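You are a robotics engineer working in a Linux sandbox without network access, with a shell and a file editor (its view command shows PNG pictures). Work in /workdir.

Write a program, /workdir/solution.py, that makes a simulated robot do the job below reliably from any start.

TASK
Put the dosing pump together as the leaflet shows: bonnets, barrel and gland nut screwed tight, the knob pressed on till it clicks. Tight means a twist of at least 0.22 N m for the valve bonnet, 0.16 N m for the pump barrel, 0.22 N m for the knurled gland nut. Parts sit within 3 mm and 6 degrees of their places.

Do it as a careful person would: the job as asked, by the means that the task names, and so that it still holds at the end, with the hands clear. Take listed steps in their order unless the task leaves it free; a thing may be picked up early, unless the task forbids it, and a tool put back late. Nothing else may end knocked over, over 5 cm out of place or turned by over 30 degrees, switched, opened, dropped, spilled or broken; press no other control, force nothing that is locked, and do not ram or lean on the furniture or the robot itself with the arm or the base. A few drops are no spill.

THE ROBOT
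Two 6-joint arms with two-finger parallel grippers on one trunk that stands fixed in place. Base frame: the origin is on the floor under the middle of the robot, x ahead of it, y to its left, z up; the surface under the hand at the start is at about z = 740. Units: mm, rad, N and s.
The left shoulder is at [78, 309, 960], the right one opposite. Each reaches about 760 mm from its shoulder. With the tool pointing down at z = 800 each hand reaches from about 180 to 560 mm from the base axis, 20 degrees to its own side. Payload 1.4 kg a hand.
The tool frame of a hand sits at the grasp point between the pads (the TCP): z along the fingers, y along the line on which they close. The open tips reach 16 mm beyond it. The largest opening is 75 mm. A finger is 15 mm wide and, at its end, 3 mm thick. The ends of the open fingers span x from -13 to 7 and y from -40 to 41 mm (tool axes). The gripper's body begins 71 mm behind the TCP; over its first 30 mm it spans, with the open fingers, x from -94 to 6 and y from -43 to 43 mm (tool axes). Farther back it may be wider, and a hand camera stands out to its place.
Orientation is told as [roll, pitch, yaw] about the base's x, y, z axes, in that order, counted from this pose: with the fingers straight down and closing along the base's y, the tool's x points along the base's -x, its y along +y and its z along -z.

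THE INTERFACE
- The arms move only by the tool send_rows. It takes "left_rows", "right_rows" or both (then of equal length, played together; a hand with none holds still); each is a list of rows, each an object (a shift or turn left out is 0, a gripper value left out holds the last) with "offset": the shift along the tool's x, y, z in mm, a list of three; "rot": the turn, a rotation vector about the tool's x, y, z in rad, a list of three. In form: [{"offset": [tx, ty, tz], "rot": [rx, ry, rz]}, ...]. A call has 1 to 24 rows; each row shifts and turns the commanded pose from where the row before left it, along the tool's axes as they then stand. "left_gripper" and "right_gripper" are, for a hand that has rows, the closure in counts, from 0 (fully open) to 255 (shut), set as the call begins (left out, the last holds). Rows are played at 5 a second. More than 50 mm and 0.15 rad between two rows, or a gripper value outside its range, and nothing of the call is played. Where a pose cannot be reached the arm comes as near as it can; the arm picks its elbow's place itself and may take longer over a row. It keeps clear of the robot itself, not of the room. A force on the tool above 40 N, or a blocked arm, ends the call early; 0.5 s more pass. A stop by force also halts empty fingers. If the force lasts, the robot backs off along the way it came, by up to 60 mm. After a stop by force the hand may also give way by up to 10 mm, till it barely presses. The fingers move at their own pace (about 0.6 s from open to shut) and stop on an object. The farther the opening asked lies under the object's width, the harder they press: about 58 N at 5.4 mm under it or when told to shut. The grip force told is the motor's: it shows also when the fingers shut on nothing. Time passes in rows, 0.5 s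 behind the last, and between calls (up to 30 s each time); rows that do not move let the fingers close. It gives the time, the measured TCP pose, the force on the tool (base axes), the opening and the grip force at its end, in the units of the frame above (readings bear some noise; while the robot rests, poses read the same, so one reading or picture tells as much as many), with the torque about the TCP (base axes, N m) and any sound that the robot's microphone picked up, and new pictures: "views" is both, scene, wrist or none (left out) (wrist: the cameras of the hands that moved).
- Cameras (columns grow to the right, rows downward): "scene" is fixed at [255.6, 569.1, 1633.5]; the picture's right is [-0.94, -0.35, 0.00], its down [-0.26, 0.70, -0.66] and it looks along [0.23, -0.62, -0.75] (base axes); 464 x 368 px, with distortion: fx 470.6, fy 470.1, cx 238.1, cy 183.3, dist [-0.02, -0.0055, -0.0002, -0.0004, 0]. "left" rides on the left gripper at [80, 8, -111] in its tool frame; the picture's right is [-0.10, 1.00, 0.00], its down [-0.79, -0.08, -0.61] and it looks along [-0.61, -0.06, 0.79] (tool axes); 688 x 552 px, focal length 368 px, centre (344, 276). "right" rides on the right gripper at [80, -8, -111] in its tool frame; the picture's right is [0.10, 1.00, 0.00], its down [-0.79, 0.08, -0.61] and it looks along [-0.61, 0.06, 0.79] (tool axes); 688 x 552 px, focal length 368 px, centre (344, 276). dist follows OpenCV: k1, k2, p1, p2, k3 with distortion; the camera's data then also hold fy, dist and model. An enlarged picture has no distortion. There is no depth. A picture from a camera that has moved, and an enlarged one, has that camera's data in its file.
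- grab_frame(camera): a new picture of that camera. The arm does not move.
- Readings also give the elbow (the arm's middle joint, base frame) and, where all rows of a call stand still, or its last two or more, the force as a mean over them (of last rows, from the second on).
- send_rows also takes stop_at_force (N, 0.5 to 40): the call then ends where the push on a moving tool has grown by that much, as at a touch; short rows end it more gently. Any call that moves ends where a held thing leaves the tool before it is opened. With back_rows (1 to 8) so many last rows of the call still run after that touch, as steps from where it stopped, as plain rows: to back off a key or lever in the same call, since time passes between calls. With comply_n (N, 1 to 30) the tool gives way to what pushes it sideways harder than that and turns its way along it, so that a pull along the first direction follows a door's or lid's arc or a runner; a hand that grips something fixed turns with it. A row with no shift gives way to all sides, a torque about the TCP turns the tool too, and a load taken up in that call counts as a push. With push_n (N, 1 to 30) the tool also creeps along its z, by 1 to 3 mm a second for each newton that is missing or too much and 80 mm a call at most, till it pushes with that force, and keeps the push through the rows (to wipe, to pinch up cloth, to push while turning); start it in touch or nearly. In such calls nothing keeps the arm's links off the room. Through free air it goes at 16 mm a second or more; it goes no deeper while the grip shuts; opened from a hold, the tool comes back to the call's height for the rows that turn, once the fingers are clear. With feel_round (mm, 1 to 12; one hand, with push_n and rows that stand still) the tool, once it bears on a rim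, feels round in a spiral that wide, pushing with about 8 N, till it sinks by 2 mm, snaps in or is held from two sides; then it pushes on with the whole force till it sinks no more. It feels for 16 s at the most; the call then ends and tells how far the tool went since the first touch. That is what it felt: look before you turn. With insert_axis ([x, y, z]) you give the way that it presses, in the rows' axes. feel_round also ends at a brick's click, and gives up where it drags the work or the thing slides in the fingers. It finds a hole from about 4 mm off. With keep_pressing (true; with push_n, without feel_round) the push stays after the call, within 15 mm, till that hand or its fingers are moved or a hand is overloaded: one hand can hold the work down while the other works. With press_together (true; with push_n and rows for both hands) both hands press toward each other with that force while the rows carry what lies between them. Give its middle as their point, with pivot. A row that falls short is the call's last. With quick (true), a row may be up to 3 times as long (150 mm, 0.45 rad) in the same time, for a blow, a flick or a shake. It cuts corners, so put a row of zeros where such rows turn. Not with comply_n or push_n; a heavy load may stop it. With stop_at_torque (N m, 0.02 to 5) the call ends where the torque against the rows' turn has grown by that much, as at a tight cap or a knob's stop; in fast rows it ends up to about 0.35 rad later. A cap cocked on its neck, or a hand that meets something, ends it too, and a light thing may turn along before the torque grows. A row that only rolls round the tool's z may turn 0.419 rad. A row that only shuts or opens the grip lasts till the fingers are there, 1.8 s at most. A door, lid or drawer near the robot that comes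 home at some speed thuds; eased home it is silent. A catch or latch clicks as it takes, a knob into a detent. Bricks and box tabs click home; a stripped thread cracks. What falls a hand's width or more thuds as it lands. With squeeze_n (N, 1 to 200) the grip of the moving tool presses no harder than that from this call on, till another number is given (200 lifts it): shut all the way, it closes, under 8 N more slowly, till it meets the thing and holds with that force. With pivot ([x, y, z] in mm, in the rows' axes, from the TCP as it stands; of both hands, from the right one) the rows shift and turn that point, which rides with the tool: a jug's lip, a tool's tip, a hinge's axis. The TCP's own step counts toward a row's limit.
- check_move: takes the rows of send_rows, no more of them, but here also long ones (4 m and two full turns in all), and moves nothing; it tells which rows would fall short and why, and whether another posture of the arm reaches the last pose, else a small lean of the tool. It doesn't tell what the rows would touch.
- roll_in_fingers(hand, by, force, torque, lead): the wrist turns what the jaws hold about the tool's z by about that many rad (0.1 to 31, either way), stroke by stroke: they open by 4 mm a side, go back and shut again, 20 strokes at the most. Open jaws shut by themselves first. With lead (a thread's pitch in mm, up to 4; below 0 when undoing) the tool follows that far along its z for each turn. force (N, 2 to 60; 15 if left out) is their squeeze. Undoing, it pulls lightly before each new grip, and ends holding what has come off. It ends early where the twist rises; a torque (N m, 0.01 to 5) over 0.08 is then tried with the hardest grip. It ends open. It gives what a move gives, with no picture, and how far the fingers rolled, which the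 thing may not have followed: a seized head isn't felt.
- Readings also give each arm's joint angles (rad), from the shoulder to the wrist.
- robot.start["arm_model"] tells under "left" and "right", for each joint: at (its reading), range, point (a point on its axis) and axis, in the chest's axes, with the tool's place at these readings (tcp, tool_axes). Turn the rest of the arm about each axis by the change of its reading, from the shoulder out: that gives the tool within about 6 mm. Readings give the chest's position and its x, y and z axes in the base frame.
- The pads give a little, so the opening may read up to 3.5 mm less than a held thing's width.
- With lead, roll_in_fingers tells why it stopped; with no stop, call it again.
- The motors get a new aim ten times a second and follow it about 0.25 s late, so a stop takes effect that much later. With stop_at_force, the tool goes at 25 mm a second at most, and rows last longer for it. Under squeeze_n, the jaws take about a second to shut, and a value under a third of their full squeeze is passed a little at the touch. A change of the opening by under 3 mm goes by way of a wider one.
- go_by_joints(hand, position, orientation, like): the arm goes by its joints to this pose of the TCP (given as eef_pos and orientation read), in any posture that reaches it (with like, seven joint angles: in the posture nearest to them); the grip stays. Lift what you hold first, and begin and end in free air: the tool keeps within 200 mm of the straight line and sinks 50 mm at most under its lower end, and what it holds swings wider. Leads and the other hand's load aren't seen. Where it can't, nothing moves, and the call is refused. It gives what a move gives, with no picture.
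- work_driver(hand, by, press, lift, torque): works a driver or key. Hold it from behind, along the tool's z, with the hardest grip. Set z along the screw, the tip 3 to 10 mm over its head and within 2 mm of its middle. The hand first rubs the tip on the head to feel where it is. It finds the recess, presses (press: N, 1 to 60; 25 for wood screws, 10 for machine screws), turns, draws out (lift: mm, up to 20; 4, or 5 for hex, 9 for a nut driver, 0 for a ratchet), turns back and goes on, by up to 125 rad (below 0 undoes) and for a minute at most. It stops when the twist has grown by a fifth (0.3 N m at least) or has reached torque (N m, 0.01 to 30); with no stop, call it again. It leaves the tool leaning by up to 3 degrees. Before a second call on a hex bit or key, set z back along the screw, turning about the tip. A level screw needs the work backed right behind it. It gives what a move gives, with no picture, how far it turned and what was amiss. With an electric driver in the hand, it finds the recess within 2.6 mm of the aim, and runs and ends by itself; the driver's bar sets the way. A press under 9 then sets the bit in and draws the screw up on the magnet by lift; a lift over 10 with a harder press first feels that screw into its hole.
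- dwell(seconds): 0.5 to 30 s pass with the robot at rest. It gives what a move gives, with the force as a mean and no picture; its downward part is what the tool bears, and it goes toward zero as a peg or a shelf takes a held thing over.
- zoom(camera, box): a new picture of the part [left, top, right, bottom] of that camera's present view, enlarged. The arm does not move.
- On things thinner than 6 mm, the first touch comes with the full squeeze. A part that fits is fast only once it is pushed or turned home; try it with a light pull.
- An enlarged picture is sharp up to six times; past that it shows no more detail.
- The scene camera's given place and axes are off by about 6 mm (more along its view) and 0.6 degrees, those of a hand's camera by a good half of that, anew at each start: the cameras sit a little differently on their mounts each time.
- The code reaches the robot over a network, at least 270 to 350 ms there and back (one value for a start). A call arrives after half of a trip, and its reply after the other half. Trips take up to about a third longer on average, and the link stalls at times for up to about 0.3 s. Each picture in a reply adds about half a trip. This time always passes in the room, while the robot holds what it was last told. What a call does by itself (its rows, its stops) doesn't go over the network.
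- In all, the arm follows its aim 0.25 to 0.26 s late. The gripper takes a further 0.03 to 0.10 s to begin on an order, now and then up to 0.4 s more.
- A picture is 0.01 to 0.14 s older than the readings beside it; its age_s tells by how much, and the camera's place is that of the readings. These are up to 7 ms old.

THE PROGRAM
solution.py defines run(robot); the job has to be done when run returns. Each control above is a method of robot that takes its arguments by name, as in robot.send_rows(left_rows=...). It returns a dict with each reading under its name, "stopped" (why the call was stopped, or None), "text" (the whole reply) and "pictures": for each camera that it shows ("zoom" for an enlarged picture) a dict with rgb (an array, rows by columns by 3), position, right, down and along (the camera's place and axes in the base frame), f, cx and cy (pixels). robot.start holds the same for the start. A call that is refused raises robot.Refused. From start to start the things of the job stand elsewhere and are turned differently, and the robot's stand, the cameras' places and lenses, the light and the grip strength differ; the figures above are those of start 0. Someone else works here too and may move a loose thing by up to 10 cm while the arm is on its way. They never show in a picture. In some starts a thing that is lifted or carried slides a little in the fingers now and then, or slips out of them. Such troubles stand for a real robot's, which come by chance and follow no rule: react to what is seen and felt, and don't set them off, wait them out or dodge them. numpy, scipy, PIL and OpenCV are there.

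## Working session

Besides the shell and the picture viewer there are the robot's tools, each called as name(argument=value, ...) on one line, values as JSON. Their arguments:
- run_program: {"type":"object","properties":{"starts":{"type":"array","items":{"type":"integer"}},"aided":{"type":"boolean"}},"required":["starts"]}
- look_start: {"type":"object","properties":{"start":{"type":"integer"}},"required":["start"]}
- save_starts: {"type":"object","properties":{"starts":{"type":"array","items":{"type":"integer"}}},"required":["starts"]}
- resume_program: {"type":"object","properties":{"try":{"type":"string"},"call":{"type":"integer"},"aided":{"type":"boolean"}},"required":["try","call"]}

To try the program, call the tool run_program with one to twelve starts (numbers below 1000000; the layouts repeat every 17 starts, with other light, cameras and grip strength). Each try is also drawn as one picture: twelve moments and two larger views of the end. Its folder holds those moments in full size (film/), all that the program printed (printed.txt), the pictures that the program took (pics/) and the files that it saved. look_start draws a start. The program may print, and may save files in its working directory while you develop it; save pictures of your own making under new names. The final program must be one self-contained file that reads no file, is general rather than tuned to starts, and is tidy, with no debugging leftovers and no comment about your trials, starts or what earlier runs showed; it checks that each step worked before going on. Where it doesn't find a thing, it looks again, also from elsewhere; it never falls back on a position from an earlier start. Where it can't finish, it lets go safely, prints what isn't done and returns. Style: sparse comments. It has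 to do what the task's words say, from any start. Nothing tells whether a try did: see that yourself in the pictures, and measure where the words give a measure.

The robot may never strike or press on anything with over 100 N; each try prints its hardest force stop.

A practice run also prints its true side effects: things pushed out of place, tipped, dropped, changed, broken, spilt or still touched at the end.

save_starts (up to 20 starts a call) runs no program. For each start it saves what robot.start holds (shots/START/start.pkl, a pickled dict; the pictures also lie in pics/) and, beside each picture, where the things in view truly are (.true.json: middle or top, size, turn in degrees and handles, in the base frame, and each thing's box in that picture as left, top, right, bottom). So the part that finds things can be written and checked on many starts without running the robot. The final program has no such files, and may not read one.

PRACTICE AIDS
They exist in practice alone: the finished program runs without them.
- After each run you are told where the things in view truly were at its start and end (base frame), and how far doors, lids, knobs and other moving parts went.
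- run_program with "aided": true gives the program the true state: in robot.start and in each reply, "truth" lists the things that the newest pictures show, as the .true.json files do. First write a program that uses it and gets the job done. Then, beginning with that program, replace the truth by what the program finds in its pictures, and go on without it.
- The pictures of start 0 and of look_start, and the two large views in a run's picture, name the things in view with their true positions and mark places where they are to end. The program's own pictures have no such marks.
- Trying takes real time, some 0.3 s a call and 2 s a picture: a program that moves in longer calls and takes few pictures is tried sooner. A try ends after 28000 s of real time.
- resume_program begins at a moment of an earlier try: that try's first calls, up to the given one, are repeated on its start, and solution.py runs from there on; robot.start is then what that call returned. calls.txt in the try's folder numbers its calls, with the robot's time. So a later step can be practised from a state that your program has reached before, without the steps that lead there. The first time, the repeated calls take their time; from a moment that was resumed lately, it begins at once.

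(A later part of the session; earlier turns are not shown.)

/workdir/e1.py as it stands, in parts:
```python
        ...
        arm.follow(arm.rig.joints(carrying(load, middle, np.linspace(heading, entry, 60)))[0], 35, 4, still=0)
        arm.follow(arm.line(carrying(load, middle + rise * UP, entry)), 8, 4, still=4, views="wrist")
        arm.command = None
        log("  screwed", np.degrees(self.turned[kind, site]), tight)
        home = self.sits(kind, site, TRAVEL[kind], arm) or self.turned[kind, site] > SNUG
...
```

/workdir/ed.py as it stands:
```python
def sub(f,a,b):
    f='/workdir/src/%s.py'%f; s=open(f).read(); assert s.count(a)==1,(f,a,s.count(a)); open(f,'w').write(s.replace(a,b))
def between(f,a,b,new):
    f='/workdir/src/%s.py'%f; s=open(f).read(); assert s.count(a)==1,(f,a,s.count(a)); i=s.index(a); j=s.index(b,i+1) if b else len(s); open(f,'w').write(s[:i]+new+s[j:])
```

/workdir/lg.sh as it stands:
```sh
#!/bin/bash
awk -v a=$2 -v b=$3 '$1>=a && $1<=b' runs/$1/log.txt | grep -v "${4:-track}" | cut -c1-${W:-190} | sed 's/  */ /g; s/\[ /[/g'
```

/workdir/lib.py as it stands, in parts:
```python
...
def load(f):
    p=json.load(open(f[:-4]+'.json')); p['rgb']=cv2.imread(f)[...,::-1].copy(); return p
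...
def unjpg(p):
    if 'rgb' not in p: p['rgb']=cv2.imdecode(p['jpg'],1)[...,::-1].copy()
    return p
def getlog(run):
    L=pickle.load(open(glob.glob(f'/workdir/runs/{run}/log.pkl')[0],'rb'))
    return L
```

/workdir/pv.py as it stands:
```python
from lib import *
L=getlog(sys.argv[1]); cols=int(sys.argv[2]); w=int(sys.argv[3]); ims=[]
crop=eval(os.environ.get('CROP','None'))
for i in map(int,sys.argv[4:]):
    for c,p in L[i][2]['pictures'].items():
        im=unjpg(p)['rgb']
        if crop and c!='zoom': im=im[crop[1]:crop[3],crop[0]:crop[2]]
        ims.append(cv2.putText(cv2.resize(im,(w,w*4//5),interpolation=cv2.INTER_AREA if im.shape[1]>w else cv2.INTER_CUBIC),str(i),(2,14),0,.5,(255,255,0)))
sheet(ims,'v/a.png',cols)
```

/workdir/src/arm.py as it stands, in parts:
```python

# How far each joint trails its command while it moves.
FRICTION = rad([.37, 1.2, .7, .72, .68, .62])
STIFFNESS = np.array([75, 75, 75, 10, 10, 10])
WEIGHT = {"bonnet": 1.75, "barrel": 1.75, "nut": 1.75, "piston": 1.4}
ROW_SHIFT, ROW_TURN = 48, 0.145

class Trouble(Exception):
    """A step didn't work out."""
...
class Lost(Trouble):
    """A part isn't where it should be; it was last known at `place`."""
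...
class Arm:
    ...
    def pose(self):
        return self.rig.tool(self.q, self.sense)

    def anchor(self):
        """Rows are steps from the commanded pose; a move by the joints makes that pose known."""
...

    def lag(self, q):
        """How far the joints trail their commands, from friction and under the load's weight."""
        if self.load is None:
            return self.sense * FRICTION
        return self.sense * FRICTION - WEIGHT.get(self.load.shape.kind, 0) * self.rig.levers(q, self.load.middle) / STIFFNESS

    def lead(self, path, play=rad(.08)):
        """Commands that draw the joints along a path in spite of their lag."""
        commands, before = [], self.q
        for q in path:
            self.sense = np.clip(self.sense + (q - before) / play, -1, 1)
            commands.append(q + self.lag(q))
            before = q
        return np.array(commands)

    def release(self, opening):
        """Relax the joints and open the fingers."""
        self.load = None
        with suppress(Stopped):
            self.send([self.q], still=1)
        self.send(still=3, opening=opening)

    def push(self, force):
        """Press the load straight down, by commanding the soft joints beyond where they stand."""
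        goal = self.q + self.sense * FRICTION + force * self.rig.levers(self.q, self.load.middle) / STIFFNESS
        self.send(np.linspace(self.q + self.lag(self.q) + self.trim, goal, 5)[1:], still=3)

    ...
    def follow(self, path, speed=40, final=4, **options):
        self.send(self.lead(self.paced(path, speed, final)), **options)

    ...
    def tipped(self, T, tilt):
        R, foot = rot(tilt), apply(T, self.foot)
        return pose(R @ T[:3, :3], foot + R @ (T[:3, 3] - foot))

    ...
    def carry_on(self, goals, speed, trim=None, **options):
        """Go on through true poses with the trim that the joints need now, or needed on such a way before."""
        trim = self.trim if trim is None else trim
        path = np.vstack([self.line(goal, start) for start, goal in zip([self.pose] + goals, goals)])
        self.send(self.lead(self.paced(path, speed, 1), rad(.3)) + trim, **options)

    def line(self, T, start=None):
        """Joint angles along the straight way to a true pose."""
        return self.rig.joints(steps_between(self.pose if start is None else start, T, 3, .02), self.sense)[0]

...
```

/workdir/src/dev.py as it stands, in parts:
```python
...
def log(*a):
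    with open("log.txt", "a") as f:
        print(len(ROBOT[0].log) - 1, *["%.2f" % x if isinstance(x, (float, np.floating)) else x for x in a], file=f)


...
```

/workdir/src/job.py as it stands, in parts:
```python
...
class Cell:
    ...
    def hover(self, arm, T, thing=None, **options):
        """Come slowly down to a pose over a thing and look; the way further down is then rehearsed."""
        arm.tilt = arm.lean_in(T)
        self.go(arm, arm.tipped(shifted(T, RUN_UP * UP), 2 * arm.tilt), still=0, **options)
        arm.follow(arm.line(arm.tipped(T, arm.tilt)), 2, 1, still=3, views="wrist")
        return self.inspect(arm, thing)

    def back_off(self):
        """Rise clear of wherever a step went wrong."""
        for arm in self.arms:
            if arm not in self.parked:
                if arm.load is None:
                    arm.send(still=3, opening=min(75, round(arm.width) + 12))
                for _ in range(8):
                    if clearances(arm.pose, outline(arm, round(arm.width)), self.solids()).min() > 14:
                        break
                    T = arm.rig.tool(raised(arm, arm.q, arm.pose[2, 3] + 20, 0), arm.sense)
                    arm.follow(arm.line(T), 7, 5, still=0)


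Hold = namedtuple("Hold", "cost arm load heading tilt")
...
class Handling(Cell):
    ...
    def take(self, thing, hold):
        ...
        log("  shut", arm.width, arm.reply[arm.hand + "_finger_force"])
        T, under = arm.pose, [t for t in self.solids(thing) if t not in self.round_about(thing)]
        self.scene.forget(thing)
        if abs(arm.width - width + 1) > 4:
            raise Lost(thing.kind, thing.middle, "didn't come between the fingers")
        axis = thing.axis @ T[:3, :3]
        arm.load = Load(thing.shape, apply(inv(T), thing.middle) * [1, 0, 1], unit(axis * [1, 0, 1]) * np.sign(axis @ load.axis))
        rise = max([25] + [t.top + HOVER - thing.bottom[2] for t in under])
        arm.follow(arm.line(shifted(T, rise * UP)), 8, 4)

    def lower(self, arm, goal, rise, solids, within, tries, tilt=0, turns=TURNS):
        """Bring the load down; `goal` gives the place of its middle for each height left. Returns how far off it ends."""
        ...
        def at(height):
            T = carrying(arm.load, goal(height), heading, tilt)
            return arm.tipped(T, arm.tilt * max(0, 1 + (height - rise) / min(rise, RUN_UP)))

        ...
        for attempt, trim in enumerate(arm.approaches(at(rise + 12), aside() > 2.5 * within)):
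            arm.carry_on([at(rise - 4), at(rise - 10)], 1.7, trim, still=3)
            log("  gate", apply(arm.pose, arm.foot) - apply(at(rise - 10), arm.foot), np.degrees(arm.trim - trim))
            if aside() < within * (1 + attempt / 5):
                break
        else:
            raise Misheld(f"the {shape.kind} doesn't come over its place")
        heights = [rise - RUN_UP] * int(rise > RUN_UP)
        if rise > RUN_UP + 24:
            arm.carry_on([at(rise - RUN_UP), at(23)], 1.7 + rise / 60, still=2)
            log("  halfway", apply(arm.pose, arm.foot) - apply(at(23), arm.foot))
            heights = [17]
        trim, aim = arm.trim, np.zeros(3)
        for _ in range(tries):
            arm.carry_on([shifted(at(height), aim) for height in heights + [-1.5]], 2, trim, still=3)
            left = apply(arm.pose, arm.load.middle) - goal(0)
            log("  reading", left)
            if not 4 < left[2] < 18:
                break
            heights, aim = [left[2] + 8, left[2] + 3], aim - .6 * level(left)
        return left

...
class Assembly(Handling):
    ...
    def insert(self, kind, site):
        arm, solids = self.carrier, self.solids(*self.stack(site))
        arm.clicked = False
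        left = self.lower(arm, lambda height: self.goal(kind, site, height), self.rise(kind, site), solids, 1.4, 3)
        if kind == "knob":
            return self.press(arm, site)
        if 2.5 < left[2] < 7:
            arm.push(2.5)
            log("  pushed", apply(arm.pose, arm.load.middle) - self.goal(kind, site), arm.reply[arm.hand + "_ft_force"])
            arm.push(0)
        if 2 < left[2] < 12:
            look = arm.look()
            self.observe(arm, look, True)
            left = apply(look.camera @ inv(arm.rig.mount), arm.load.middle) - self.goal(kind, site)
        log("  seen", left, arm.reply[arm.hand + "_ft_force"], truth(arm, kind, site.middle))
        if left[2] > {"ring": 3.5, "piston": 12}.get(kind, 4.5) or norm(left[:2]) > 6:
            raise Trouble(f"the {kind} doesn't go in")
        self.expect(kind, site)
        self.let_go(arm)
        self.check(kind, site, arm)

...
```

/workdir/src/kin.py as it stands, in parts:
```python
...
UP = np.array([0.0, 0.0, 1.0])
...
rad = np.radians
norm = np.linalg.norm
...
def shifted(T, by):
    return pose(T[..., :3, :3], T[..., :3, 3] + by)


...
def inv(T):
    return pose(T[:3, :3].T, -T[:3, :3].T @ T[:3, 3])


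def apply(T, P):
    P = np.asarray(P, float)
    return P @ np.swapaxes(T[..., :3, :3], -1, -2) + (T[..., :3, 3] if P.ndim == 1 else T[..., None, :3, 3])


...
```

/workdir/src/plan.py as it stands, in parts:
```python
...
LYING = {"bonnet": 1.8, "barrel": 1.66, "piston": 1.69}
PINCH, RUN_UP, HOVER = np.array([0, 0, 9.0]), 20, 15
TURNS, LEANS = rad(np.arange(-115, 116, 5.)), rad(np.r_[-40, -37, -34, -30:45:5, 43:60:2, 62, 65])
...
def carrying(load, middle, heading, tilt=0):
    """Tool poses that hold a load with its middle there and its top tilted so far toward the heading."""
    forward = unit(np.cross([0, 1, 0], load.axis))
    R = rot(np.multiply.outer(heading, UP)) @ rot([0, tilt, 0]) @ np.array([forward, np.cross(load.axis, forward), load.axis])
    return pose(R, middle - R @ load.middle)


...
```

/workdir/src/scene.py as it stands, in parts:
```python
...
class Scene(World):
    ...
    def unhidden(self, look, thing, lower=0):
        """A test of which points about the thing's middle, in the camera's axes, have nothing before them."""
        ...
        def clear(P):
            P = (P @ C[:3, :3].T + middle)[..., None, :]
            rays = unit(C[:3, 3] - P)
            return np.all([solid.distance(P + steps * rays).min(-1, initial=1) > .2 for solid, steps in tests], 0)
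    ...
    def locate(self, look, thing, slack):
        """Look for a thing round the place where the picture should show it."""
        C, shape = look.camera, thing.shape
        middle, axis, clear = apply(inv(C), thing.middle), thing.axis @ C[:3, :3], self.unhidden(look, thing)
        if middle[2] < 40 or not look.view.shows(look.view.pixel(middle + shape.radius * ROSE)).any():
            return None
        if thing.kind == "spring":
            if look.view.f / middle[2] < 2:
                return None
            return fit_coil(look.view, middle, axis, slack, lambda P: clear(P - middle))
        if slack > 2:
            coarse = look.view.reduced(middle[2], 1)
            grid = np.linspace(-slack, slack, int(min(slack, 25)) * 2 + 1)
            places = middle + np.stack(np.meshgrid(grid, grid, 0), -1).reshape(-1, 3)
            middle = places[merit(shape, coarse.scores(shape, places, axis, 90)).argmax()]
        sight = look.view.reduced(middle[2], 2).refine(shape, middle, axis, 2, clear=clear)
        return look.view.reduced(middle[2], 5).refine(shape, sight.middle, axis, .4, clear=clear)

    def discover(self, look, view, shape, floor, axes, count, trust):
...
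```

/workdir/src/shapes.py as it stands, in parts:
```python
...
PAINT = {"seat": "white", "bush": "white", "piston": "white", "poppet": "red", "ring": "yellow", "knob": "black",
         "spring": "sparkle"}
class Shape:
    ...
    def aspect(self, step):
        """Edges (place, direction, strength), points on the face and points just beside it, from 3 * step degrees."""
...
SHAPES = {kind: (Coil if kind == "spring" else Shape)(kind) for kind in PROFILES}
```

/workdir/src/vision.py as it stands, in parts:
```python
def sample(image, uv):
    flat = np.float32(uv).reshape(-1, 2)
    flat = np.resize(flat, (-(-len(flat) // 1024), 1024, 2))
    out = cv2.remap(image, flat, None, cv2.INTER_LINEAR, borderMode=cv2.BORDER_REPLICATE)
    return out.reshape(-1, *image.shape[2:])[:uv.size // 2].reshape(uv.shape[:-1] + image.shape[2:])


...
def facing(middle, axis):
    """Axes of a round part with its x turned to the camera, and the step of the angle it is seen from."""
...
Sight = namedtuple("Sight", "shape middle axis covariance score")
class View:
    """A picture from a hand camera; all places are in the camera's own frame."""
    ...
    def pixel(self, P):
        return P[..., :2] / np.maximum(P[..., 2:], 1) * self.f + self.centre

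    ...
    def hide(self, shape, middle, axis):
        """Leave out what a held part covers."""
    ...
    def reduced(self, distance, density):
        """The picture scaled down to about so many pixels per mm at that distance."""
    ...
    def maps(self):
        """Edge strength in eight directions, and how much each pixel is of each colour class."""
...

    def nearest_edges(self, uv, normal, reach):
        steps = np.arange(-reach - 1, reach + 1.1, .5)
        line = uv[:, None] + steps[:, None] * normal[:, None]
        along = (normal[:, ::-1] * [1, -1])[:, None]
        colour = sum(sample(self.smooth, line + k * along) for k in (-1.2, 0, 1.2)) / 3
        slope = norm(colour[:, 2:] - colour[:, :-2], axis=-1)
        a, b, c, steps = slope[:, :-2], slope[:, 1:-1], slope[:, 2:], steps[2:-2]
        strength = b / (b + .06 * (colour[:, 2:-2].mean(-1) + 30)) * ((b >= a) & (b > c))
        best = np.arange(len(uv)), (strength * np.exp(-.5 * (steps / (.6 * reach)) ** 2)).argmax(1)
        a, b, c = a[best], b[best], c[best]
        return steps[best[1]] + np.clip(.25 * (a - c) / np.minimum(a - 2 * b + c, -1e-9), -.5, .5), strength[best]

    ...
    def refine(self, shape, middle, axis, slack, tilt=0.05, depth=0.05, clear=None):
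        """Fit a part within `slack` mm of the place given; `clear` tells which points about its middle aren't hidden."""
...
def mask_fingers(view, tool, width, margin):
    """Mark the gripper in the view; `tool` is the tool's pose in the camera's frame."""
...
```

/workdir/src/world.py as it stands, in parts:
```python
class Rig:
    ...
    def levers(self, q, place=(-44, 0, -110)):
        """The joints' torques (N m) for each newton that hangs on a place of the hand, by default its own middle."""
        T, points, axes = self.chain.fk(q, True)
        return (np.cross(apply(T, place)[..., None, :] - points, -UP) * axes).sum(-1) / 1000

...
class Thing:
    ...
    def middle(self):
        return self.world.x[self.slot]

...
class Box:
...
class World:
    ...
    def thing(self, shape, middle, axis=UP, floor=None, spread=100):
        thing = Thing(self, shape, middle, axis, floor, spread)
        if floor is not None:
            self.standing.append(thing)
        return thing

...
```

```bash
cd /workdir && export OMP_NUM_THREADS=1 && cp -r src bak/src_ctx8 && cat > rb.py <<'E'
import os; os.environ.setdefault('MODS','kin shapes vision coil world scene arm plan')
from lib import *
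class FL:
    def __init__(s,C,view): s.camera,s.view,s.sights=C,view,[]
    def shows(s,t): return any(t is x for x,_ in s.sights)
def mkview(p,d):
    p=unjpg(dict(p)); v=View(p['rgb'],p['f'],np.array([p['cx'],p['cy']])-.5,np.ones(p['rgb'].shape[:2],np.uint8),d['table'])
    v.free&=mask_fingers(v,inv(d['M']),d['width'],1.2)
    return v
def rebuild(L,d,i=None,hide=True):
    p=list(L[d['i'] if i is None else i][2]['pictures'].values())[0]; v=mkview(p,d); sc=Scene()
    if d['load'] and hide: k,m,ax=d['load']; v.hide(SHAPES[k],apply(inv(d['M']),m),ax@d['M'][:3,:3])
    sc.boxes=[Box(T,h) for T,h in d['boxes']]; look=FL(d['C'],v)
    for k,m,ax,seen in d['things']:
        t=Thing(sc,SHAPES[k],m,UP if ax[2]==1 else ax,None,1); sc.things.append(t)
        if seen: look.sights.append((t,Sight(t.shape,apply(inv(d['C']),m),ax@d['C'][:3,:3],None,1)))
    return sc,look
def dumps(run): return pickle.load(open(f'/workdir/runs/{run}/dumps.pkl','rb'))
E
cat > an22.py <<'E'
from rb import *
R=[]
for run in ['028_start24','028_start27','028_start19','027_start0','027_start6','027_start14','021_start25']:
    L=getlog(run)
    for d in dumps(run):
        if not L[d['i']][2]['pictures']: continue
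        sc,look=rebuild(L,d)
        for t,s in look.sights:
            if t.shape.paint in('grey','sparkle'): continue
            axes,step=facing(s.middle,s.axis); P=(t.shape.aspect(int(step))[1]-[0,0,t.shape.height/2])@axes.T
            v=look.view.reduced(s.middle[2],2); uv=v.pixel(P+s.middle); seen=v.shows(uv)&sc.unhidden(look,t)(P)
            R.append((run,d['i'],t.kind,t.middle[2]>775,seen.sum(),(sample(v.maps[t.shape.paint],uv)*seen).sum()/max(seen.sum(),1)))
for k in PAINT:
    for on in(False,True):
        U=[r for r in R if r[2]==k and r[3]==on and r[4]>8]
        if U: print(k,on,len(U),np.percentile([r[5] for r in U],[0,2,10,50]),[(r[0][4:],r[1],r[4],round(r[5],2)) for r in sorted(U,key=lambda r:r[5])[:5]])
E
time python an22.py
```

```text
seat False 65 [0.44 0.48 0.71 0.87] [('start0', 29, np.int64(47), np.float64(0.44)), ('start6', 125, np.int64(22), np.float64(0.45)), ('start0', 21, np.int64(81), np.float64(0.55)), ('start6', 120, np.int64(35), np.float64(0.58)), ('start25', 28, np.int64(71), np.float64(0.6))]
seat True 204 [0.26 0.56 0.76 0.93] [('start25', 106, np.int64(9), np.float64(0.26)), ('start25', 87, np.int64(39), np.float64(0.39)), ('start0', 97, np.int64(52), np.float64(0.55)), ('start14', 100, np.int64(41), np.float64(0.56)), ('start0', 91, np.int64(51), np.float64(0.56))]
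bush False 214 [0.37 0.62 0.75 0.9 ] [('start24', 49, np.int64(9), np.float64(0.37)), ('start24', 75, np.int64(22), np.float64(0.53)), ('start24', 103, np.int64(14), np.float64(0.55)), ('start0', 48, np.int64(27), np.float64(0.6)), ('start0', 280, np.int64(82), np.float64(0.62))]
bush True 34 [0.29 0.32 0.86 0.94] [('start27', 578, np.int64(84), np.float64(0.29)), ('start27', 554, np.int64(76), np.float64(0.34)), ('start27', 563, np.int64(81), np.float64(0.38)), ('start27', 557, np.int64(96), np.float64(0.85)), ('start27', 560, np.int64(91), np.float64(0.89))]
piston False 2 [0.32 0.32 0.35 0.49] [('start27', 456, np.int64(21), np.float64(0.32)), ('start27', 424, np.int64(17), np.float64(0.67))]
piston True 102 [0.35 0.42 0.52 0.71] [('start19', 63, np.int64(27), np.float64(0.35)), ('start19', 222, np.int64(31), np.float64(0.41)), ('start27', 21, np.int64(15), np.float64(0.42)), ('start19', 31, np.int64(31), np.float64(0.44)), ('start19', 36, np.int64(30), np.float64(0.45))]
poppet False 92 [0.7  0.85 0.9  0.98] [('start19', 26, np.int64(22), np.float64(0.7)), ('start19', 36, np.int64(65), np.float64(0.85)), ('start19', 52, np.int64(76), np.float64(0.85)), ('start19', 31, np.int64(65), np.float64(0.85)), ('start6', 105, np.int64(22), np.float64(0.87))]
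poppet True 156 [0.73 0.89 0.94 0.99] [('start6', 235, np.int64(31), np.float64(0.73)), ('start25', 114, np.int64(35), np.float64(0.75)), ('start14', 96, np.int64(33), np.float64(0.75)), ('start6', 213, np.int64(38), np.float64(0.89)), ('start14', 182, np.int64(17), np.float64(0.91))]
ring False 97 [0.79 0.86 0.91 0.95] [('start27', 21, np.int64(9), np.float64(0.79)), ('start19', 40, np.int64(59), np.float64(0.83)), ('start0', 201, np.int64(22), np.float64(0.86)), ('start0', 209, np.int64(22), np.float64(0.89)), ('start14', 105, np.int64(59), np.float64(0.89))]
ring True 17 [0.   0.   0.   0.98] [('start24', 295, np.int64(33), np.float64(0.0)), ('start24', 304, np.int64(15), np.float64(0.0)), ('start24', 309, np.int64(37), np.float64(0.0)), ('start24', 262, np.int64(57), np.float64(0.95)), ('start24', 391, np.int64(55), np.float64(0.95))]
knob False 178 [0.   0.42 0.57 0.9 ] [('start6', 252, np.int64(10), np.float64(0.0)), ('start6', 156, np.int64(17), np.float64(0.06)), ('start6', 65, np.int64(46), np.float64(0.09)), ('start6', 161, np.int64(41), np.float64(0.38)), ('start6', 102, np.int64(33), np.float64(0.45))]
knob True 6 [0.74 0.76 0.82 0.92] [('start24', 607, np.int64(111), np.float64(0.74)), ('start19', 513, np.int64(110), np.float64(0.91)), ('start0', 479, np.int64(112), np.float64(0.91)), ('start14', 469, np.int64(110), np.float64(0.94)), ('start6', 588, np.int64(110), np.float64(0.96))]
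real	0m53.242s
user	0m50.050s
sys	0m2.630s
```

```bash
cd /workdir && export OMP_NUM_THREADS=1 && python - <<'E'
from ed import *
# paint check
sub('vision','''    def nearest_edges(self''','''    def painted(self, sight, clear):
        """How much of the part's face has the part's colour, where nothing hides it."""
        shape, (axes, step) = sight.shape, facing(sight.middle, sight.axis)
        P = (shape.aspect(int(step))[1] - [0, 0, shape.height / 2]) @ axes.T
        uv = self.pixel(P + sight.middle)
        seen = self.shows(uv) & clear(P)
        return (sample(self.maps[shape.paint], uv) @ seen + 1) / (seen.sum() + 2)

    def nearest_edges(self''')
sub('scene','''        sight = look.view.reduced(middle[2], 2).refine(shape, middle, axis, 2, clear=clear)
        return look.view.reduced(middle[2], 5).refine(shape, sight.middle, axis, .4, clear=clear)
''','''        view = look.view.reduced(middle[2], 2)
        sight = view.refine(shape, middle, axis, 2, clear=clear)
        if shape.paint == "grey" or view.painted(sight, clear) > .2:
            return look.view.reduced(middle[2], 5).refine(shape, sight.middle, axis, .4, clear=clear)
''')
# friction
sub('arm','''# How far each joint trails its command while it moves.
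FRICTION = rad([.37, 1.2, .7, .72, .68, .62])
STIFFNESS = np.array([75, 75, 75, 10, 10, 10])
WEIGHT = {"bonnet": 1.75, "barrel": 1.75, "nut": 1.75, "piston": 1.4}
''','''# How far each joint trails its command while it moves, and how much more for each metre of lever that it bears.
FRICTION, BEARING = rad([.41, .43, .28, .56, .68, .61]), rad([0, 2.08, 2.07, 4.5, 0, 0])
STIFFNESS = np.array([75, 75, 75, 10, 10, 10])
WEIGHT = {"bonnet": 1.5, "barrel": 1.5, "nut": 1.5, "piston": 1.2}
''')
between('arm','    def lag(self, q):','    def lead(','''    def friction(self, q):
        return self.sense * (FRICTION + BEARING * np.abs(self.rig.levers(q)))

    def lag(self, q):
        """How far the joints trail their commands, from friction and under the load's weight."""
        if self.load is None:
            return self.friction(q)
        return self.friction(q) - WEIGHT.get(self.load.shape.kind, 0) * self.rig.levers(q, self.load.middle) / STIFFNESS

''')
sub('arm','goal = self.q + self.sense * FRICTION + force','goal = self.q + self.friction(self.q) + force')
sub('plan','np.array([0, 0, 9.0]), 20, 15','np.array([0, 0, 9.0]), 20, 18')
# anchor before the run-up
sub('job','''still=0, **options)
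        arm.follow(arm.line(arm.tipped(T, arm.tilt))''','''still=0, **options)
        arm.anchor()
        arm.follow(arm.line(arm.tipped(T, arm.tilt))''')
sub('job','''        arm.follow(arm.line(carrying(load, middle + rise * UP, entry)), 8, 4, still=4, views="wrist")
        arm.command = None
''','''        arm.follow(arm.line(carrying(load, middle + rise * UP, entry)), 8, 4, still=4, views="wrist")
        arm.command = None
''')
# lift that doesn't rise
sub('job','''        arm.follow(arm.line(shifted(T, rise * UP)), 8, 4)

''','''        with suppress(Stopped):
            arm.follow(arm.line(shifted(T, rise * UP)), 8, 4)
        if arm.pose[2, 3] < T[2, 3] + rise / 3:
            arm.release(width + 14)
            raise Lost(thing.kind, thing.middle, "doesn't lift")

''')
# piston
between('job','        if rise > RUN_UP + 24:','        trim, aim = arm.trim','''        if rise > RUN_UP + 24:
            for height, speed in ((rise - HOVER - 14, 2), (23, 3)):
                arm.carry_on([at(h) for h in heights + [height]], speed, still=2)
                heights, behind = [], apply(arm.pose, arm.foot) - apply(at(height), arm.foot)
                log("  halfway", behind)
                if behind[2] > 8:
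                    raise Trouble(f"the {shape.kind} catches on its way in")
            heights = [17]
''')
E
grep -n "halfway" runs/02[78]*/log.txt | cut -c1-120 | head -60
```

```text
runs/027_start0/log.txt:322:127   halfway [0.77 0.74 0.31]
runs/027_start0/log.txt:439:205   halfway [0.23 0.09 1.23]
runs/027_start0/log.txt:707:370   halfway [0.34 0.79 6.89]
runs/027_start0/log.txt:758:385   halfway [-1.44  0.21  1.45]
runs/027_start0/log.txt:808:399   halfway [0.02 1.05 0.84]
runs/027_start14/log.txt:307:121   halfway [ 0.8  -0.14  0.89]
runs/027_start14/log.txt:405:193   halfway [-0.63 -0.12  0.57]
runs/027_start14/log.txt:774:365   halfway [ 0.88 -0.18  0.36]
runs/027_start14/log.txt:827:379   halfway [ 0.32 -0.09  2.58]
runs/027_start14/log.txt:910:406   halfway [ 0.32 -0.14  2.85]
runs/027_start15/log.txt:323:152   halfway [0.92 1.28 0.77]
runs/027_start15/log.txt:401:201   halfway [0.18 0.22 1.35]
runs/027_start15/log.txt:608:334   halfway [-0.19 -0.17  0.85]
runs/027_start15/log.txt:712:377   halfway [ 0.95 -0.12  4.43]
runs/027_start15/log.txt:766:392   halfway [ 0.34 -0.08  2.12]
runs/027_start20/log.txt:333:142   halfway [ 0.37 -0.44  0.84]
runs/027_start20/log.txt:437:209   halfway [-0.24  1.32  3.59]
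runs/027_start20/log.txt:705:379   halfway [1.14 1.37 6.96]
runs/027_start20/log.txt:788:418   halfway [-1.44 -0.71  3.25]
runs/027_start20/log.txt:841:435   halfway [ 0.45 -2.25 -3.76]
runs/027_start6/log.txt:728:248   halfway [-0.38 -0.11 -0.97]
runs/027_start6/log.txt:808:300   halfway [ 1.5  -0.13  2.48]
runs/027_start6/log.txt:1112:447   halfway [0.86 1.02 7.28]
runs/027_start6/log.txt:1189:465   halfway [ 0.21  0.   -0.96]
runs/027_start6/log.txt:1281:503   halfway [4.15 4.03 4.98]
runs/027_start6/log.txt:1324:521   halfway [ 1.13 -0.06  0.51]
runs/028_start19/log.txt:310:140   halfway [ 1.28 -0.15  2.57]
runs/028_start19/log.txt:409:218   halfway [-0.44 -0.4   0.43]
runs/028_start19/log.txt:691:394   halfway [ 0.62 -0.7   4.51]
runs/028_start19/log.txt:739:408   halfway [2.99 1.51 5.83]
runs/028_start19/log.txt:811:437   halfway [0.66 0.21 0.19]
runs/028_start21/log.txt:255:114   halfway [ 0.05 -0.18  0.4 ]
runs/028_start21/log.txt:338:177   halfway [ 1.04 -0.3   2.52]
runs/028_start21/log.txt:629:335   halfway [12.98 -2.03 15.2 ]
runs/028_start21/log.txt:700:367   halfway [21.1  -3.19 21.88]
runs/028_start21/log.txt:774:393   halfway [1.35 0.33 2.11]
runs/028_start21/log.txt:828:407   halfway [-0.05  0.96  3.08]
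runs/028_start21/log.txt:911:439   halfway [0.26 0.02 2.21]
runs/028_start22/log.txt:266:119   halfway [ 0.81 -1.36  0.44]
runs/028_start22/log.txt:342:178   halfway [ 0.98 -0.36  1.8 ]
runs/028_start22/log.txt:613:342   halfway [-0.26  0.19 -0.34]
runs/028_start22/log.txt:678:359   halfway [ 0.02 -0.43  0.84]
runs/028_start22/log.txt:727:373   halfway [ 0.74 -0.01  0.02]
runs/028_start24/log.txt:291:119   halfway [ 0.58 -1.1   2.15]
runs/028_start24/log.txt:391:189   halfway [ 0.24 -0.14  0.5 ]
runs/028_start24/log.txt:925:490   halfway [-0.29 -0.3   2.8 ]
runs/028_start24/log.txt:995:521   halfway [-0.25 -1.19  0.69]
runs/028_start24/log.txt:1047:535   halfway [0.11 0.03 2.54]
runs/028_start27/log.txt:305:137   halfway [ 0.28 -1.18  0.92]
runs/028_start27/log.txt:405:204   halfway [ 0.07 -0.14  2.55]
runs/028_start27/log.txt:982:481   halfway [0.92 0.65 6.46]
runs/028_start27/log.txt:1148:546   halfway [1.53 2.   0.28]
runs/028_start27/log.txt:1268:572   halfway [2.45 0.02 0.03]
runs/028_start27/log.txt:1345:595   halfway [1.92 1.25 5.01]
```

```bash
cd /workdir && export OMP_NUM_THREADS=1 && python - <<'E'
from ed import *
between('job','        if rise > RUN_UP + 24:','        trim, aim = arm.trim','''        if rise > RUN_UP + 24:
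            for height, speed in ((max(rise - HOVER - 14, 25), 2), (23, 3)):
                arm.carry_on([at(h) for h in heights + [height]], speed, still=2)
                heights, behind = [], apply(arm.pose, arm.foot) - apply(at(height), arm.foot)
                log("  halfway", behind)
                if norm(behind) > 10.5:
                    raise Trouble(f"the {shape.kind} catches on its way in")
            heights = [17]
''')
sub('job','''        if left[2] > {"ring": 3.5, "piston": 12}.get(kind, 4.5) or norm(left[:2]) > 6:''','''        if left[2] > {"ring": 3.5, "piston": 12}.get(kind, 4.5) or norm(left[:2]) > {"piston": 12}.get(kind, 6):''')
sub('job','''                    arm.follow(arm.line(T), 7, 5, still=0)
''','''                    arm.follow(arm.line(T), 7, 5, still=0)
                arm.command = None
''')
E
W=170 ./lg.sh 028_start27 360 560 'track\|load\|turn' | head -150
```

```text
360 STOP stopped in row 14 (right hand): the held thing left the tool; the commanded pose is now the measured one []
360 TROUBLE the piston fell from the fingers
360 CHECKPOINT
361 SEARCH piston [502.27 -106.69 934.45]
363 stray? piston 0.34 0.68 [735.13 -226.69 753.95] [-0.07 -1. 0.01]
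364 stray? piston 0.34 0.68 [735.11 -226.68 754.52] [-0.07 -1. 0.01]
365 stray? piston 0.34 0.67 [734.68 -226.64 753.87] [-0.07 -1. 0.01]
368 stray? piston 0.35 0.60 [505.26 -192.18 761.44] [0.45 0.89 0.05]
369 stray? piston 0.28 0.52 [509.46 -195.71 754.38] [0.53 0.84 -0.1 ]
370 stray? piston 0.29 0.53 [512.02 -199.36 753.6 ] [0.6 0.79 -0.09]
377 stray? piston 0.34 0.54 [476.7 -190.91 786.21] [0.44 0.87 -0.2 ]
378 stray? piston 0.39 0.63 [482.86 -190.9 782.55] [0.45 0.88 -0.13]
379 stray? piston 0.48 0.65 [514.47 -189.53 753.5 ] [0.48 0.88 -0.04]
387 stray? piston 0.17 0.42 [512.79 -286.82 744.81] [0.37 -0.92 -0.13]
388 stray? piston 0.36 0.66 [483.76 -238.49 756.07] [0.22 -0.82 -0.53]
389 stray? piston 0.29 0.58 [505.46 -264.75 728.45] [0.36 -0.69 -0.63]
392 sits? piston False [0. 0. 0.] False [([513.0, -192.0, 755.0], 151.0, 91)]
394 sits? piston False [0. 0. 0.] False [([513.0, -192.0, 755.0], 151.0, 91)]
396 sits? piston False [0. 0. 0.] False [([513.0, -192.0, 755.0], 151.0, 91)]
396 SEARCH piston None
400 stray? piston 0.58 1.00 [506.74 -193.77 759.47] [0.41 0.9 0.14]
400 fetch piston inf 11.12 19
400 take piston [502.15 -200.07 761.75] 1.57 right [117.14 66.04 82.14]
404 down [5.1 2.12 14.28]
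404 TROUBLE the fingers don't get round the piston
404 CHECKPOINT
406 fetch piston inf 11.12 19
406 take piston [502.15 -200.07 761.75] 1.57 right [117.14 66.04 82.14]
410 down [1.84 1.63 13.9 ]
410 TROUBLE the fingers don't get round the piston
410 CHECKPOINT
412 fetch piston inf 11.34 19
412 take piston [502.15 -200.07 761.75] 2.95 right [127.14 66.04 82.14]
417 down [0.65 0.93 -1.09]
418 shut 0.00 39.50
418 TROUBLE the piston didn't come between the fingers
418 CHECKPOINT
420 SEARCH piston [502.16 -200.08 761.75]
422 stray? piston 0.62 1.00 [541.17 -206.23 751.1 ] [0.23 0.96 -0.12]
422 fetch piston inf 11.75 29
422 take piston [541.71 -205.94 751.5 ] 3.21 right [-102. -103.59 -97. ]
426 down [-0.26 0.35 -0.56]
427 shut 10.90 58.70
432 hover [16.91 4.99 6.35] [77.21 -104.62]
435 gate [0.19 0.44 1.34] [0.06 0.21 -0.02 -0.03 0.27 -0.18]
436 reading [-0.16 -0.2 4.23]
440 set down piston False [0. 0. 0.] [([327.0, -26.0, 752.0], 170.0, 97)]
440 fetch piston 8.01 5.73 49
440 take piston [309.84 -30.2 751.81] 3.61 right [-44.02 77.23 -97.02]
443 TROUBLE the piston isn't where it was
443 CHECKPOINT
444 SEARCH piston [309.84 -30.2 751.81]
446 stray? piston 0.40 0.77 [325.36 -29.02 754.3 ] [-0.09 -0.99 -0.14]
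447 stray? piston 0.36 0.72 [326.22 -28.33 753. ] [-0.07 -0.98 -0.18]
448 stray? piston 0.32 0.67 [321.71 -27.68 753.41] [-0.17 -0.95 -0.25]
450 stray? piston 0.49 0.87 [324.12 -27.25 751.19] [-0.15 -0.98 -0.13]
451 stray? piston 0.39 0.80 [326.39 -27.16 756.39] [-0.09 -1. 0.04]
452 stray? piston 0.41 0.79 [326.23 -28.06 752.67] [-0.09 -0.99 -0.14]
454 stray? piston 0.66 1.03 [323.08 -29.05 754.31] [-0.13 -0.99 -0.1 ]
454 fetch piston 6.53 4.01 48
454 take piston [324.53 -28.52 753.07] 1.78 right [-45.1 82.54 -96.1 ]
457 down [1.21 0.08 -1.14]
458 shut 10.80 58.10
462 hover [18.43 3.49 7.27] [-37.79 -45.49]
464 gate [1.23 -0.5 0.78] [0.24 0.14 -0.1 0.05 0.14 0.1 ]
465 reading [-0.21 1.43 2.32]
468 set down piston True [5.63 1.8 -0. ] [([319.0, -22.0, 792.0], 81.0, 0)]
468 fetch piston 1.03 inf 78
468 take piston [315.42 -26.77 792.5 ] 0.52 right [-25. 121.94 0. ]
473 down [1.19 1.09 1.78]
474 shut 10.70 57.90
477 hover [10.83 -0.75 14.82] [145.13 -25.72]
480 gate [0.73 0.45 -2.15] [0.02 -0.29 0.02 0.24 0.06 0.04]
481 halfway [0.92 0.65 6.46]
482 reading [0.79 0.09 -0.78]
482 seen [0.79 0.09 -0.78] [-0.3, 0.3, 0.6] [([486.0, -50.0, 856.0], 105.0, 0)]
485 sits? piston True [4.6 -1.19 -0.02] 3.98 [([486.0, -49.0, 854.0], 105.0, 2)]
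485 CHECKPOINT
487 sits? piston True [2.14 0.9 0.02] 2.46 [([486.0, -49.0, 854.0], 105.0, 2)]
487 fetch bush 0.35 inf 31
487 take bush [564.71 -283.64 746.56] 0.33 right [25. 1.86 0. ]
491 down [0.29 0.5 0.7 ]
492 shut 36.80 57.80
494 STOP stopped in row 10 (right hand): the held thing left the tool; the commanded pose is now the measured one []
494 TROUBLE the bush fell from the fingers
494 CHECKPOINT
495 SEARCH bush [538.69 -100.2 925.95]
497 stray? bush 0.62 1.04 [627.44 -246.8 738.9 ] [0.01 -0. 1. ]
498 sits? piston True [2.48 1.46 0.02] 2.30 [([486.0, -49.0, 854.0], 105.0, 2)]
499 sits? piston True [2.25 1.35 0.02] 2.41 [([486.0, -49.0, 854.0], 105.0, 2)]
499 fetch bush 0.39 inf 25
499 take bush [620.86 -244.13 747.37] 0.33 right [30. 5.69 0. ]
502 TROUBLE the bush isn't where it was
502 CHECKPOINT
503 SEARCH bush [620.86 -244.13 747.37]
505 stray? bush 0.60 1.02 [627.7 -247.27 738.87] [0.01 0. 1. ]
506 sits? piston True [2.42 1.26 0.01] 3.02 [([486.0, -49.0, 854.0], 105.0, 2)]
506 fetch bush 1.12 inf 25
506 take bush [621.42 -246.68 747.13] 0.38 right [35. 5.43 0. ]
509 TROUBLE the bush isn't where it was
509 CHECKPOINT
510 SEARCH bush [621.42 -246.68 747.13]
512 stray? bush 0.60 1.01 [626.96 -247.45 739.31] [0.01 0. 1. ]
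513 sits? piston True [2.53 1.59 0.01] 3.79 [([486.0, -49.0, 854.0], 105.0, 2)]
513 fetch bush 2.17 inf 25
513 take bush [621.09 -246.6 746.31] 1.43 right [35. 5.44 0. ]
516 TROUBLE the bush isn't where it was
516 CHECKPOINT
517 SEARCH bush [621.08 -246.6 746.32]
519 stray? bush 0.60 1.02 [626.88 -247.69 739.09] [0. 0. 1.]
520 sits? piston True [2.52 1.5 0.01] 3.28 [([486.0, -49.0, 854.0], 105.0, 2)]
520 fetch bush 2.54 inf 25
520 take bush [621.71 -247.05 747.02] 2.18 right [-30. -109.61 0. ]
524 down [6.73 -2.27 6.61]
524 TROUBLE the fingers don't get round the bush
524 CHECKPOINT
534 sits? piston True [2.62 1.69 0.02] 2.32 [([486.0, -49.0, 854.0], 105.0, 2)]
534 fetch bush 2.98 inf 24
534 take bush [623.75 -247.24 743.79] 2.69 right [-25. 120.35 0. ]
537 down [-0.24 -1.53 4.44]
539 down [0.65 0.88 -0.08]
540 shut 36.70 57.70
543 hover [3.55 -1.2 -10.01] [145.12 -24.33]
545 gate [0.12 -0.96 -1.93] [0.02 -0.39 -0.12 0.06 -0.14 -0.12]
546 halfway [1.53 2. 0.28]
547 reading [1.33 0.63 2.71]
548 pushed [2.51 -1.19 1.03] [-3.6, -1.2, 7.6]
550 seen [3.41 -0.83 2.82] [-4.2, -0.4, 6.1] [([488.0, -51.0, 871.0], 50.0, 178)]
554 sits? bush True [2.69 -2.15 -1.49] 1.09 [([490.0, -51.0, 871.0], 49.0, 180)]
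556 sits? bush True [3.41 -1.74 2.1 ] 0.29 [([490.0, -51.0, 871.0], 49.0, 180)]
557 sits? bush True [4.23 -1.47 1.31] 0.86 [([490.0, -51.0, 871.0], 49.0, 180)]
558 sits? bush True [4.6 -0.95 0.66] 0.96 [([490.0, -51.0, 871.0], 49.0, 180)]
558 TROUBLE the bush doesn't sit right
558 CHECKPOINT
560 sits? piston True [7.55 -1.21 0.02] 4.20 [([489.0, -51.0, 853.0], 104.0, 5)]
```

```bash
cd /workdir && export OMP_NUM_THREADS=1 && cat ex14.py ex15.py ex16.py | head -120; python pv.py 028_start27 4 400 368 400 446 448 450 454 497 505 512 543
```

```text
def run(robot):
    robot = Logged(robot)
    rng = np.random.default_rng(2); out = []
    c = Assembly(robot)
    for arm in c.arms: c.park(arm)
    loc = np.array([[0,0,10],[-44,0,-80],[-44,0,-166],[85,0,-122],[0,0,-50]]); r = np.array([2.8, 50, 21, 0, 23])
    for arm in c.arms:
        c.go(arm, pose(attitude(0, .1), [330, 300 * arm.side, 970]), still=3); arm.anchor()
        T0 = arm.command; n = 0
        while n < 600:
            p = np.array([rng.uniform(165, 340), rng.uniform(-100, 560) * arm.side, rng.uniform(745, 860)])
            T = pose(attitude(bearing(p[:2] - arm.chain.base) + rad(rng.uniform(-115, 115)), rad(rng.uniform(-40, 55))), p)
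            q, s = arm.chain.ik(T)
            if s > .98 or (q < arm.chain.range[:, 0] + .03).any() or (q > arm.chain.range[:, 1] - .03).any(): continue
            Q = apply(T, loc)
            d = np.stack([Q[:, 0] - 182, np.abs(Q[:, 1]) - 443, Q[:, 2] - 865], -1)
            a = norm(np.maximum(d, 0), axis=-1) + np.minimum(d.max(-1), 0) - r
            b = norm(Q[:, :2] - arm.chain.base, axis=-1) - 78 - r
            if not -15 < min(a.min(), b.min()) < 28: continue
            rows, A = [], T0
            mid = shifted(T, [70, 0, 40]); qm, sm = arm.chain.ik(mid)
            if sm > .98 or (qm < arm.chain.range[:, 0] + .03).any() or (qm > arm.chain.range[:, 1] - .03).any(): continue
            for B in arm.chain.fk(np.vstack([np.linspace(arm.q, qm, 5)[1:], np.linspace(qm, q, 3)[1:]])):
                S = inv(A) @ B; A = B
                rows.append({"offset": S[:3, 3].tolist(), "rot": rotvec(S[:3, :3]).tolist()})
            try:
                text = robot.check_move(**{arm.hand + "_rows": rows})["text"]
            except robot.Refused as e:
                text = "REFUSED " + str(e)
            out.append((arm.hand, q, T, text)); n += 1
        c.park(arm)
    pickle.dump((out, {k: v for k, v in robot.start.items() if k != "pictures"}), open("probe.pkl", "wb"))
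    print(len(out))
def run(robot):
    robot = Logged(robot)
    c = Assembly(robot); arm = c.arms[0]
    S = robot.start["pictures"]["scene"]; C = camera_pose(S)
    for heading, lean in ((0, .5), (.6, .3), (-.6, .9)):
        c.go(arm, pose(attitude(heading, lean), [450, -300, 1000]), still=4, opening=75)
        P = apply(inv(C), apply(arm.chain.fk(arm.q), [70, 0, -115])); uv = P[:2] / P[2] * S["f"] + [S["cx"], S["cy"]]
        robot.zoom(camera="scene", box=[int(v) for v in np.r_[uv - [50, 40], uv + [50, 40]]])
    robot.save()
def run(robot):
    robot = Logged(robot); t0 = time.time()
    try:
        c = Assembly(robot)
        c.survey()
        log([(t.kind, t.middle.round().tolist()) for t in c.scene.things])
        checkpoint(c)
        far = max((t for t in c.scene.things if t.loose), key=lambda t: min(norm(t.middle[:2] - a.chain.base) for a in c.arms))
        kind = far.kind
        for _ in range(4):
            try:
                c.back_off()
                while c.missing: c.search(*c.missing.pop())
                c.fetch(kind, c.sites(kind)[0]); c.put_away(c.carrier); break
            except Trouble as t:
                log("TROUBLE", t)
                if isinstance(t, Lost): c.missing.append((t.kind, t.place))
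        c.withdraw()
    except Exception:
        log(traceback.format_exc())
        print(traceback.format_exc()[-100:])
    finally:
        robot.save()
```

View /workdir/v/a.png

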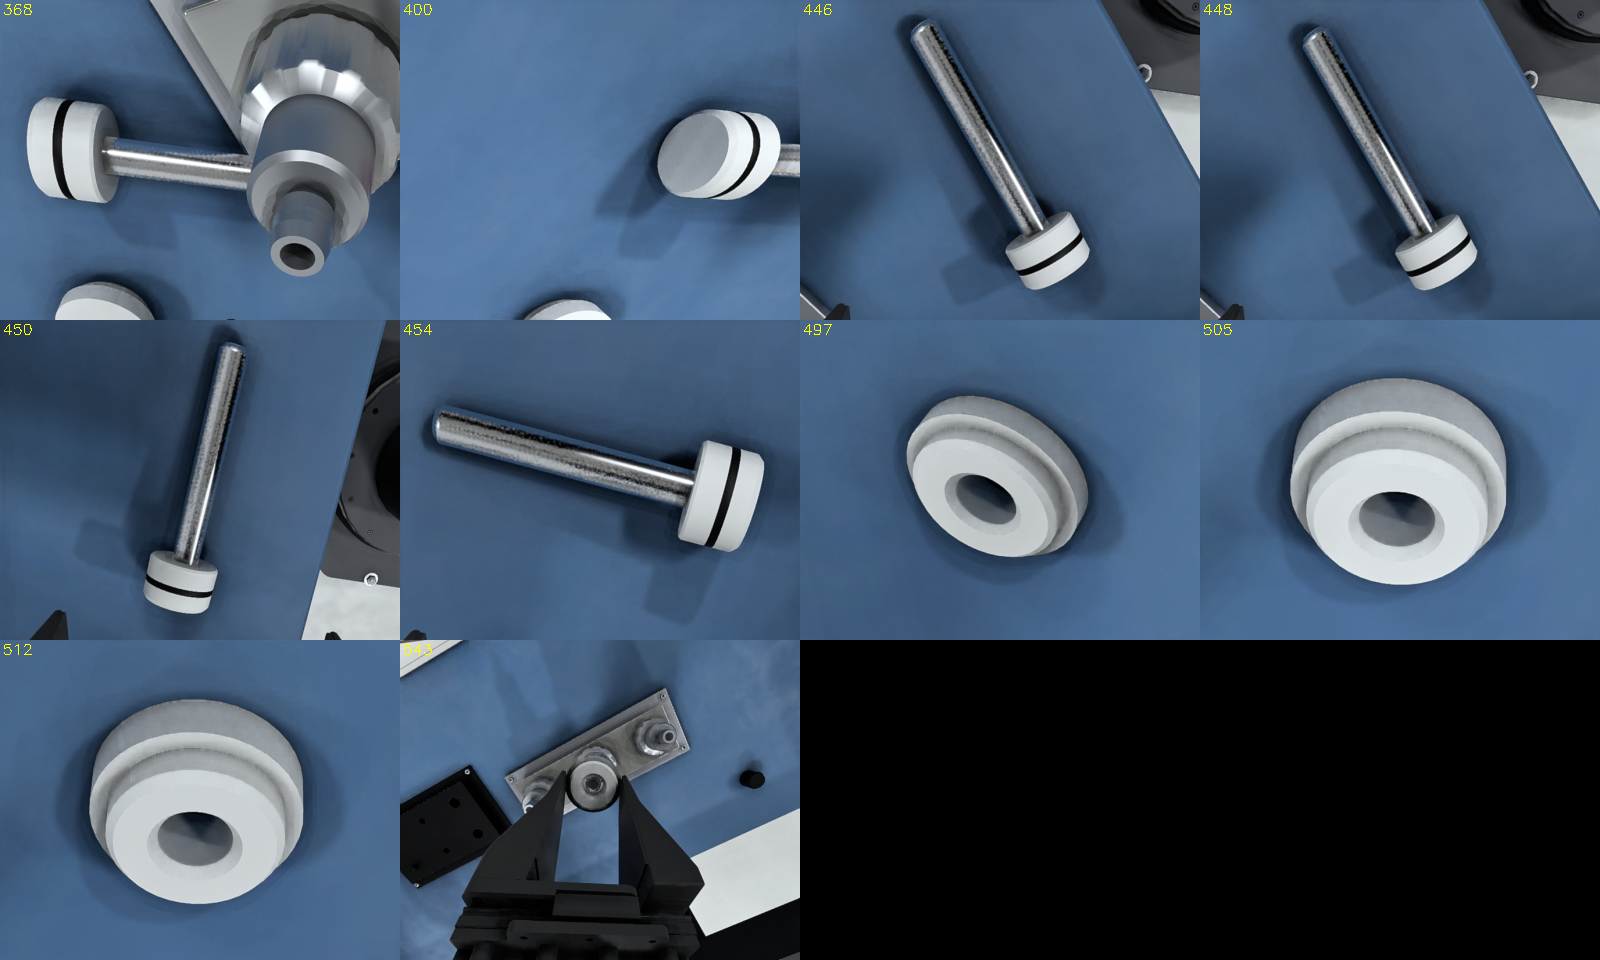

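```bash
cd /workdir && for r in runs/019* runs/02[0-8]*; do echo "$r: $(grep -c 'left the tool' $r/log.txt) left, $(grep -c SLID $r/log.txt) slid, $(grep -c MOVED $r/log.txt) moved, last $(tail -1 $r/log.txt | cut -d' ' -f1); $(grep 'fell from' $r/log.txt | tr '\n' ';' | cut -c1-150)"; done; cat runs/028_start27/printed.txt | head -20
```

```text
runs/019_start0: 1 left, 0 slid, 0 moved, last 182; 126 TROUBLE the bonnet fell from the fingers;
runs/019_start11: 0 left, 0 slid, 0 moved, last 255; 
runs/019_start12: 0 left, 0 slid, 0 moved, last 90; 
runs/019_start2: 0 left, 0 slid, 0 moved, last 210; 
runs/019_start4: 0 left, 0 slid, 0 moved, last 140; 
runs/019_start7: 0 left, 0 slid, 0 moved, last 26; 
runs/020_start0: 0 left, 0 slid, 0 moved, last 113; 
runs/020_start11: 0 left, 0 slid, 0 moved, last 386; 
runs/020_start12: 0 left, 0 slid, 0 moved, last 570; 
runs/020_start2: 0 left, 0 slid, 2 moved, last 193; 
runs/020_start4: 0 left, 4 slid, 1 moved, last 506; 
runs/020_start7: 0 left, 1 slid, 1 moved, last 514; 
runs/021_start18: 0 left, 0 slid, 0 moved, last 526; 
runs/021_start20: 0 left, 0 slid, 1 moved, last 117; 
runs/021_start25: 0 left, 0 slid, 0 moved, last 398; 
runs/021_start30: 0 left, 0 slid, 0 moved, last 500; 
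runs/021_start77: 0 left, 0 slid, 0 moved, last 431; 
runs/022_start20:  left,  slid,  moved, last ; 
runs/023_start6:  left,  slid,  moved, last ; 
runs/024_start6:  left,  slid,  moved, last ; 
runs/025_start15:  left,  slid,  moved, last ; 
runs/026_start14: 0 left, 0 slid, 0 moved, last 49; 
runs/026_start15: 0 left, 0 slid, 0 moved, last 68; 
runs/027_start0: 0 left, 0 slid, 0 moved, last 483; 
runs/027_start14: 1 left, 0 slid, 0 moved, last 472; 
runs/027_start15: 0 left, 0 slid, 0 moved, last 480; 
runs/027_start20: 1 left, 1 slid, 0 moved, last 497; 
runs/027_start6: 0 left, 1 slid, 0 moved, last 593; 
runs/028_start19: 0 left, 0 slid, 1 moved, last 516; 
runs/028_start21: 0 left, 2 slid, 0 moved, last 520; 
runs/028_start22: 0 left, 0 slid, 0 moved, last 445; 
runs/028_start24: 1 left, 0 slid, 0 moved, last 611; 360 TROUBLE the ring fell from the fingers;
runs/028_start27: 2 left, 0 slid, 1 moved, last 792; 360 TROUBLE the piston fell from the fingers;494 TROUBLE the bush fell from the fingers;
left: ['nut', 'knob']grep: runs/022_start20/log.txt: No such file or directory
grep: runs/022_start20/log.txt: No such file or directory
grep: runs/022_start20/log.txt: No such file or directory
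tail: cannot open 'runs/022_start20/log.txt' for reading: No such file or directory
grep: runs/022_start20/log.txt: No such file or directory
grep: runs/023_start6/log.txt: No such file or directory
grep: runs/023_start6/log.txt: No such file or directory
grep: runs/023_start6/log.txt: No such file or directory
tail: cannot open 'runs/023_start6/log.txt' for reading: No such file or directory
grep: runs/023_start6/log.txt: No such file or directory
grep: runs/024_start6/log.txt: No such file or directory
grep: runs/024_start6/log.txt: No such file or directory
grep: runs/024_start6/log.txt: No such file or directory
tail: cannot open 'runs/024_start6/log.txt' for reading: No such file or directory
grep: runs/024_start6/log.txt: No such file or directory
grep: runs/025_start15/log.txt: No such file or directory
grep: runs/025_start15/log.txt: No such file or directory
grep: runs/025_start15/log.txt: No such file or directory
tail: cannot open 'runs/025_start15/log.txt' for reading: No such file or directory
grep: runs/025_start15/log.txt: No such file or directory
```

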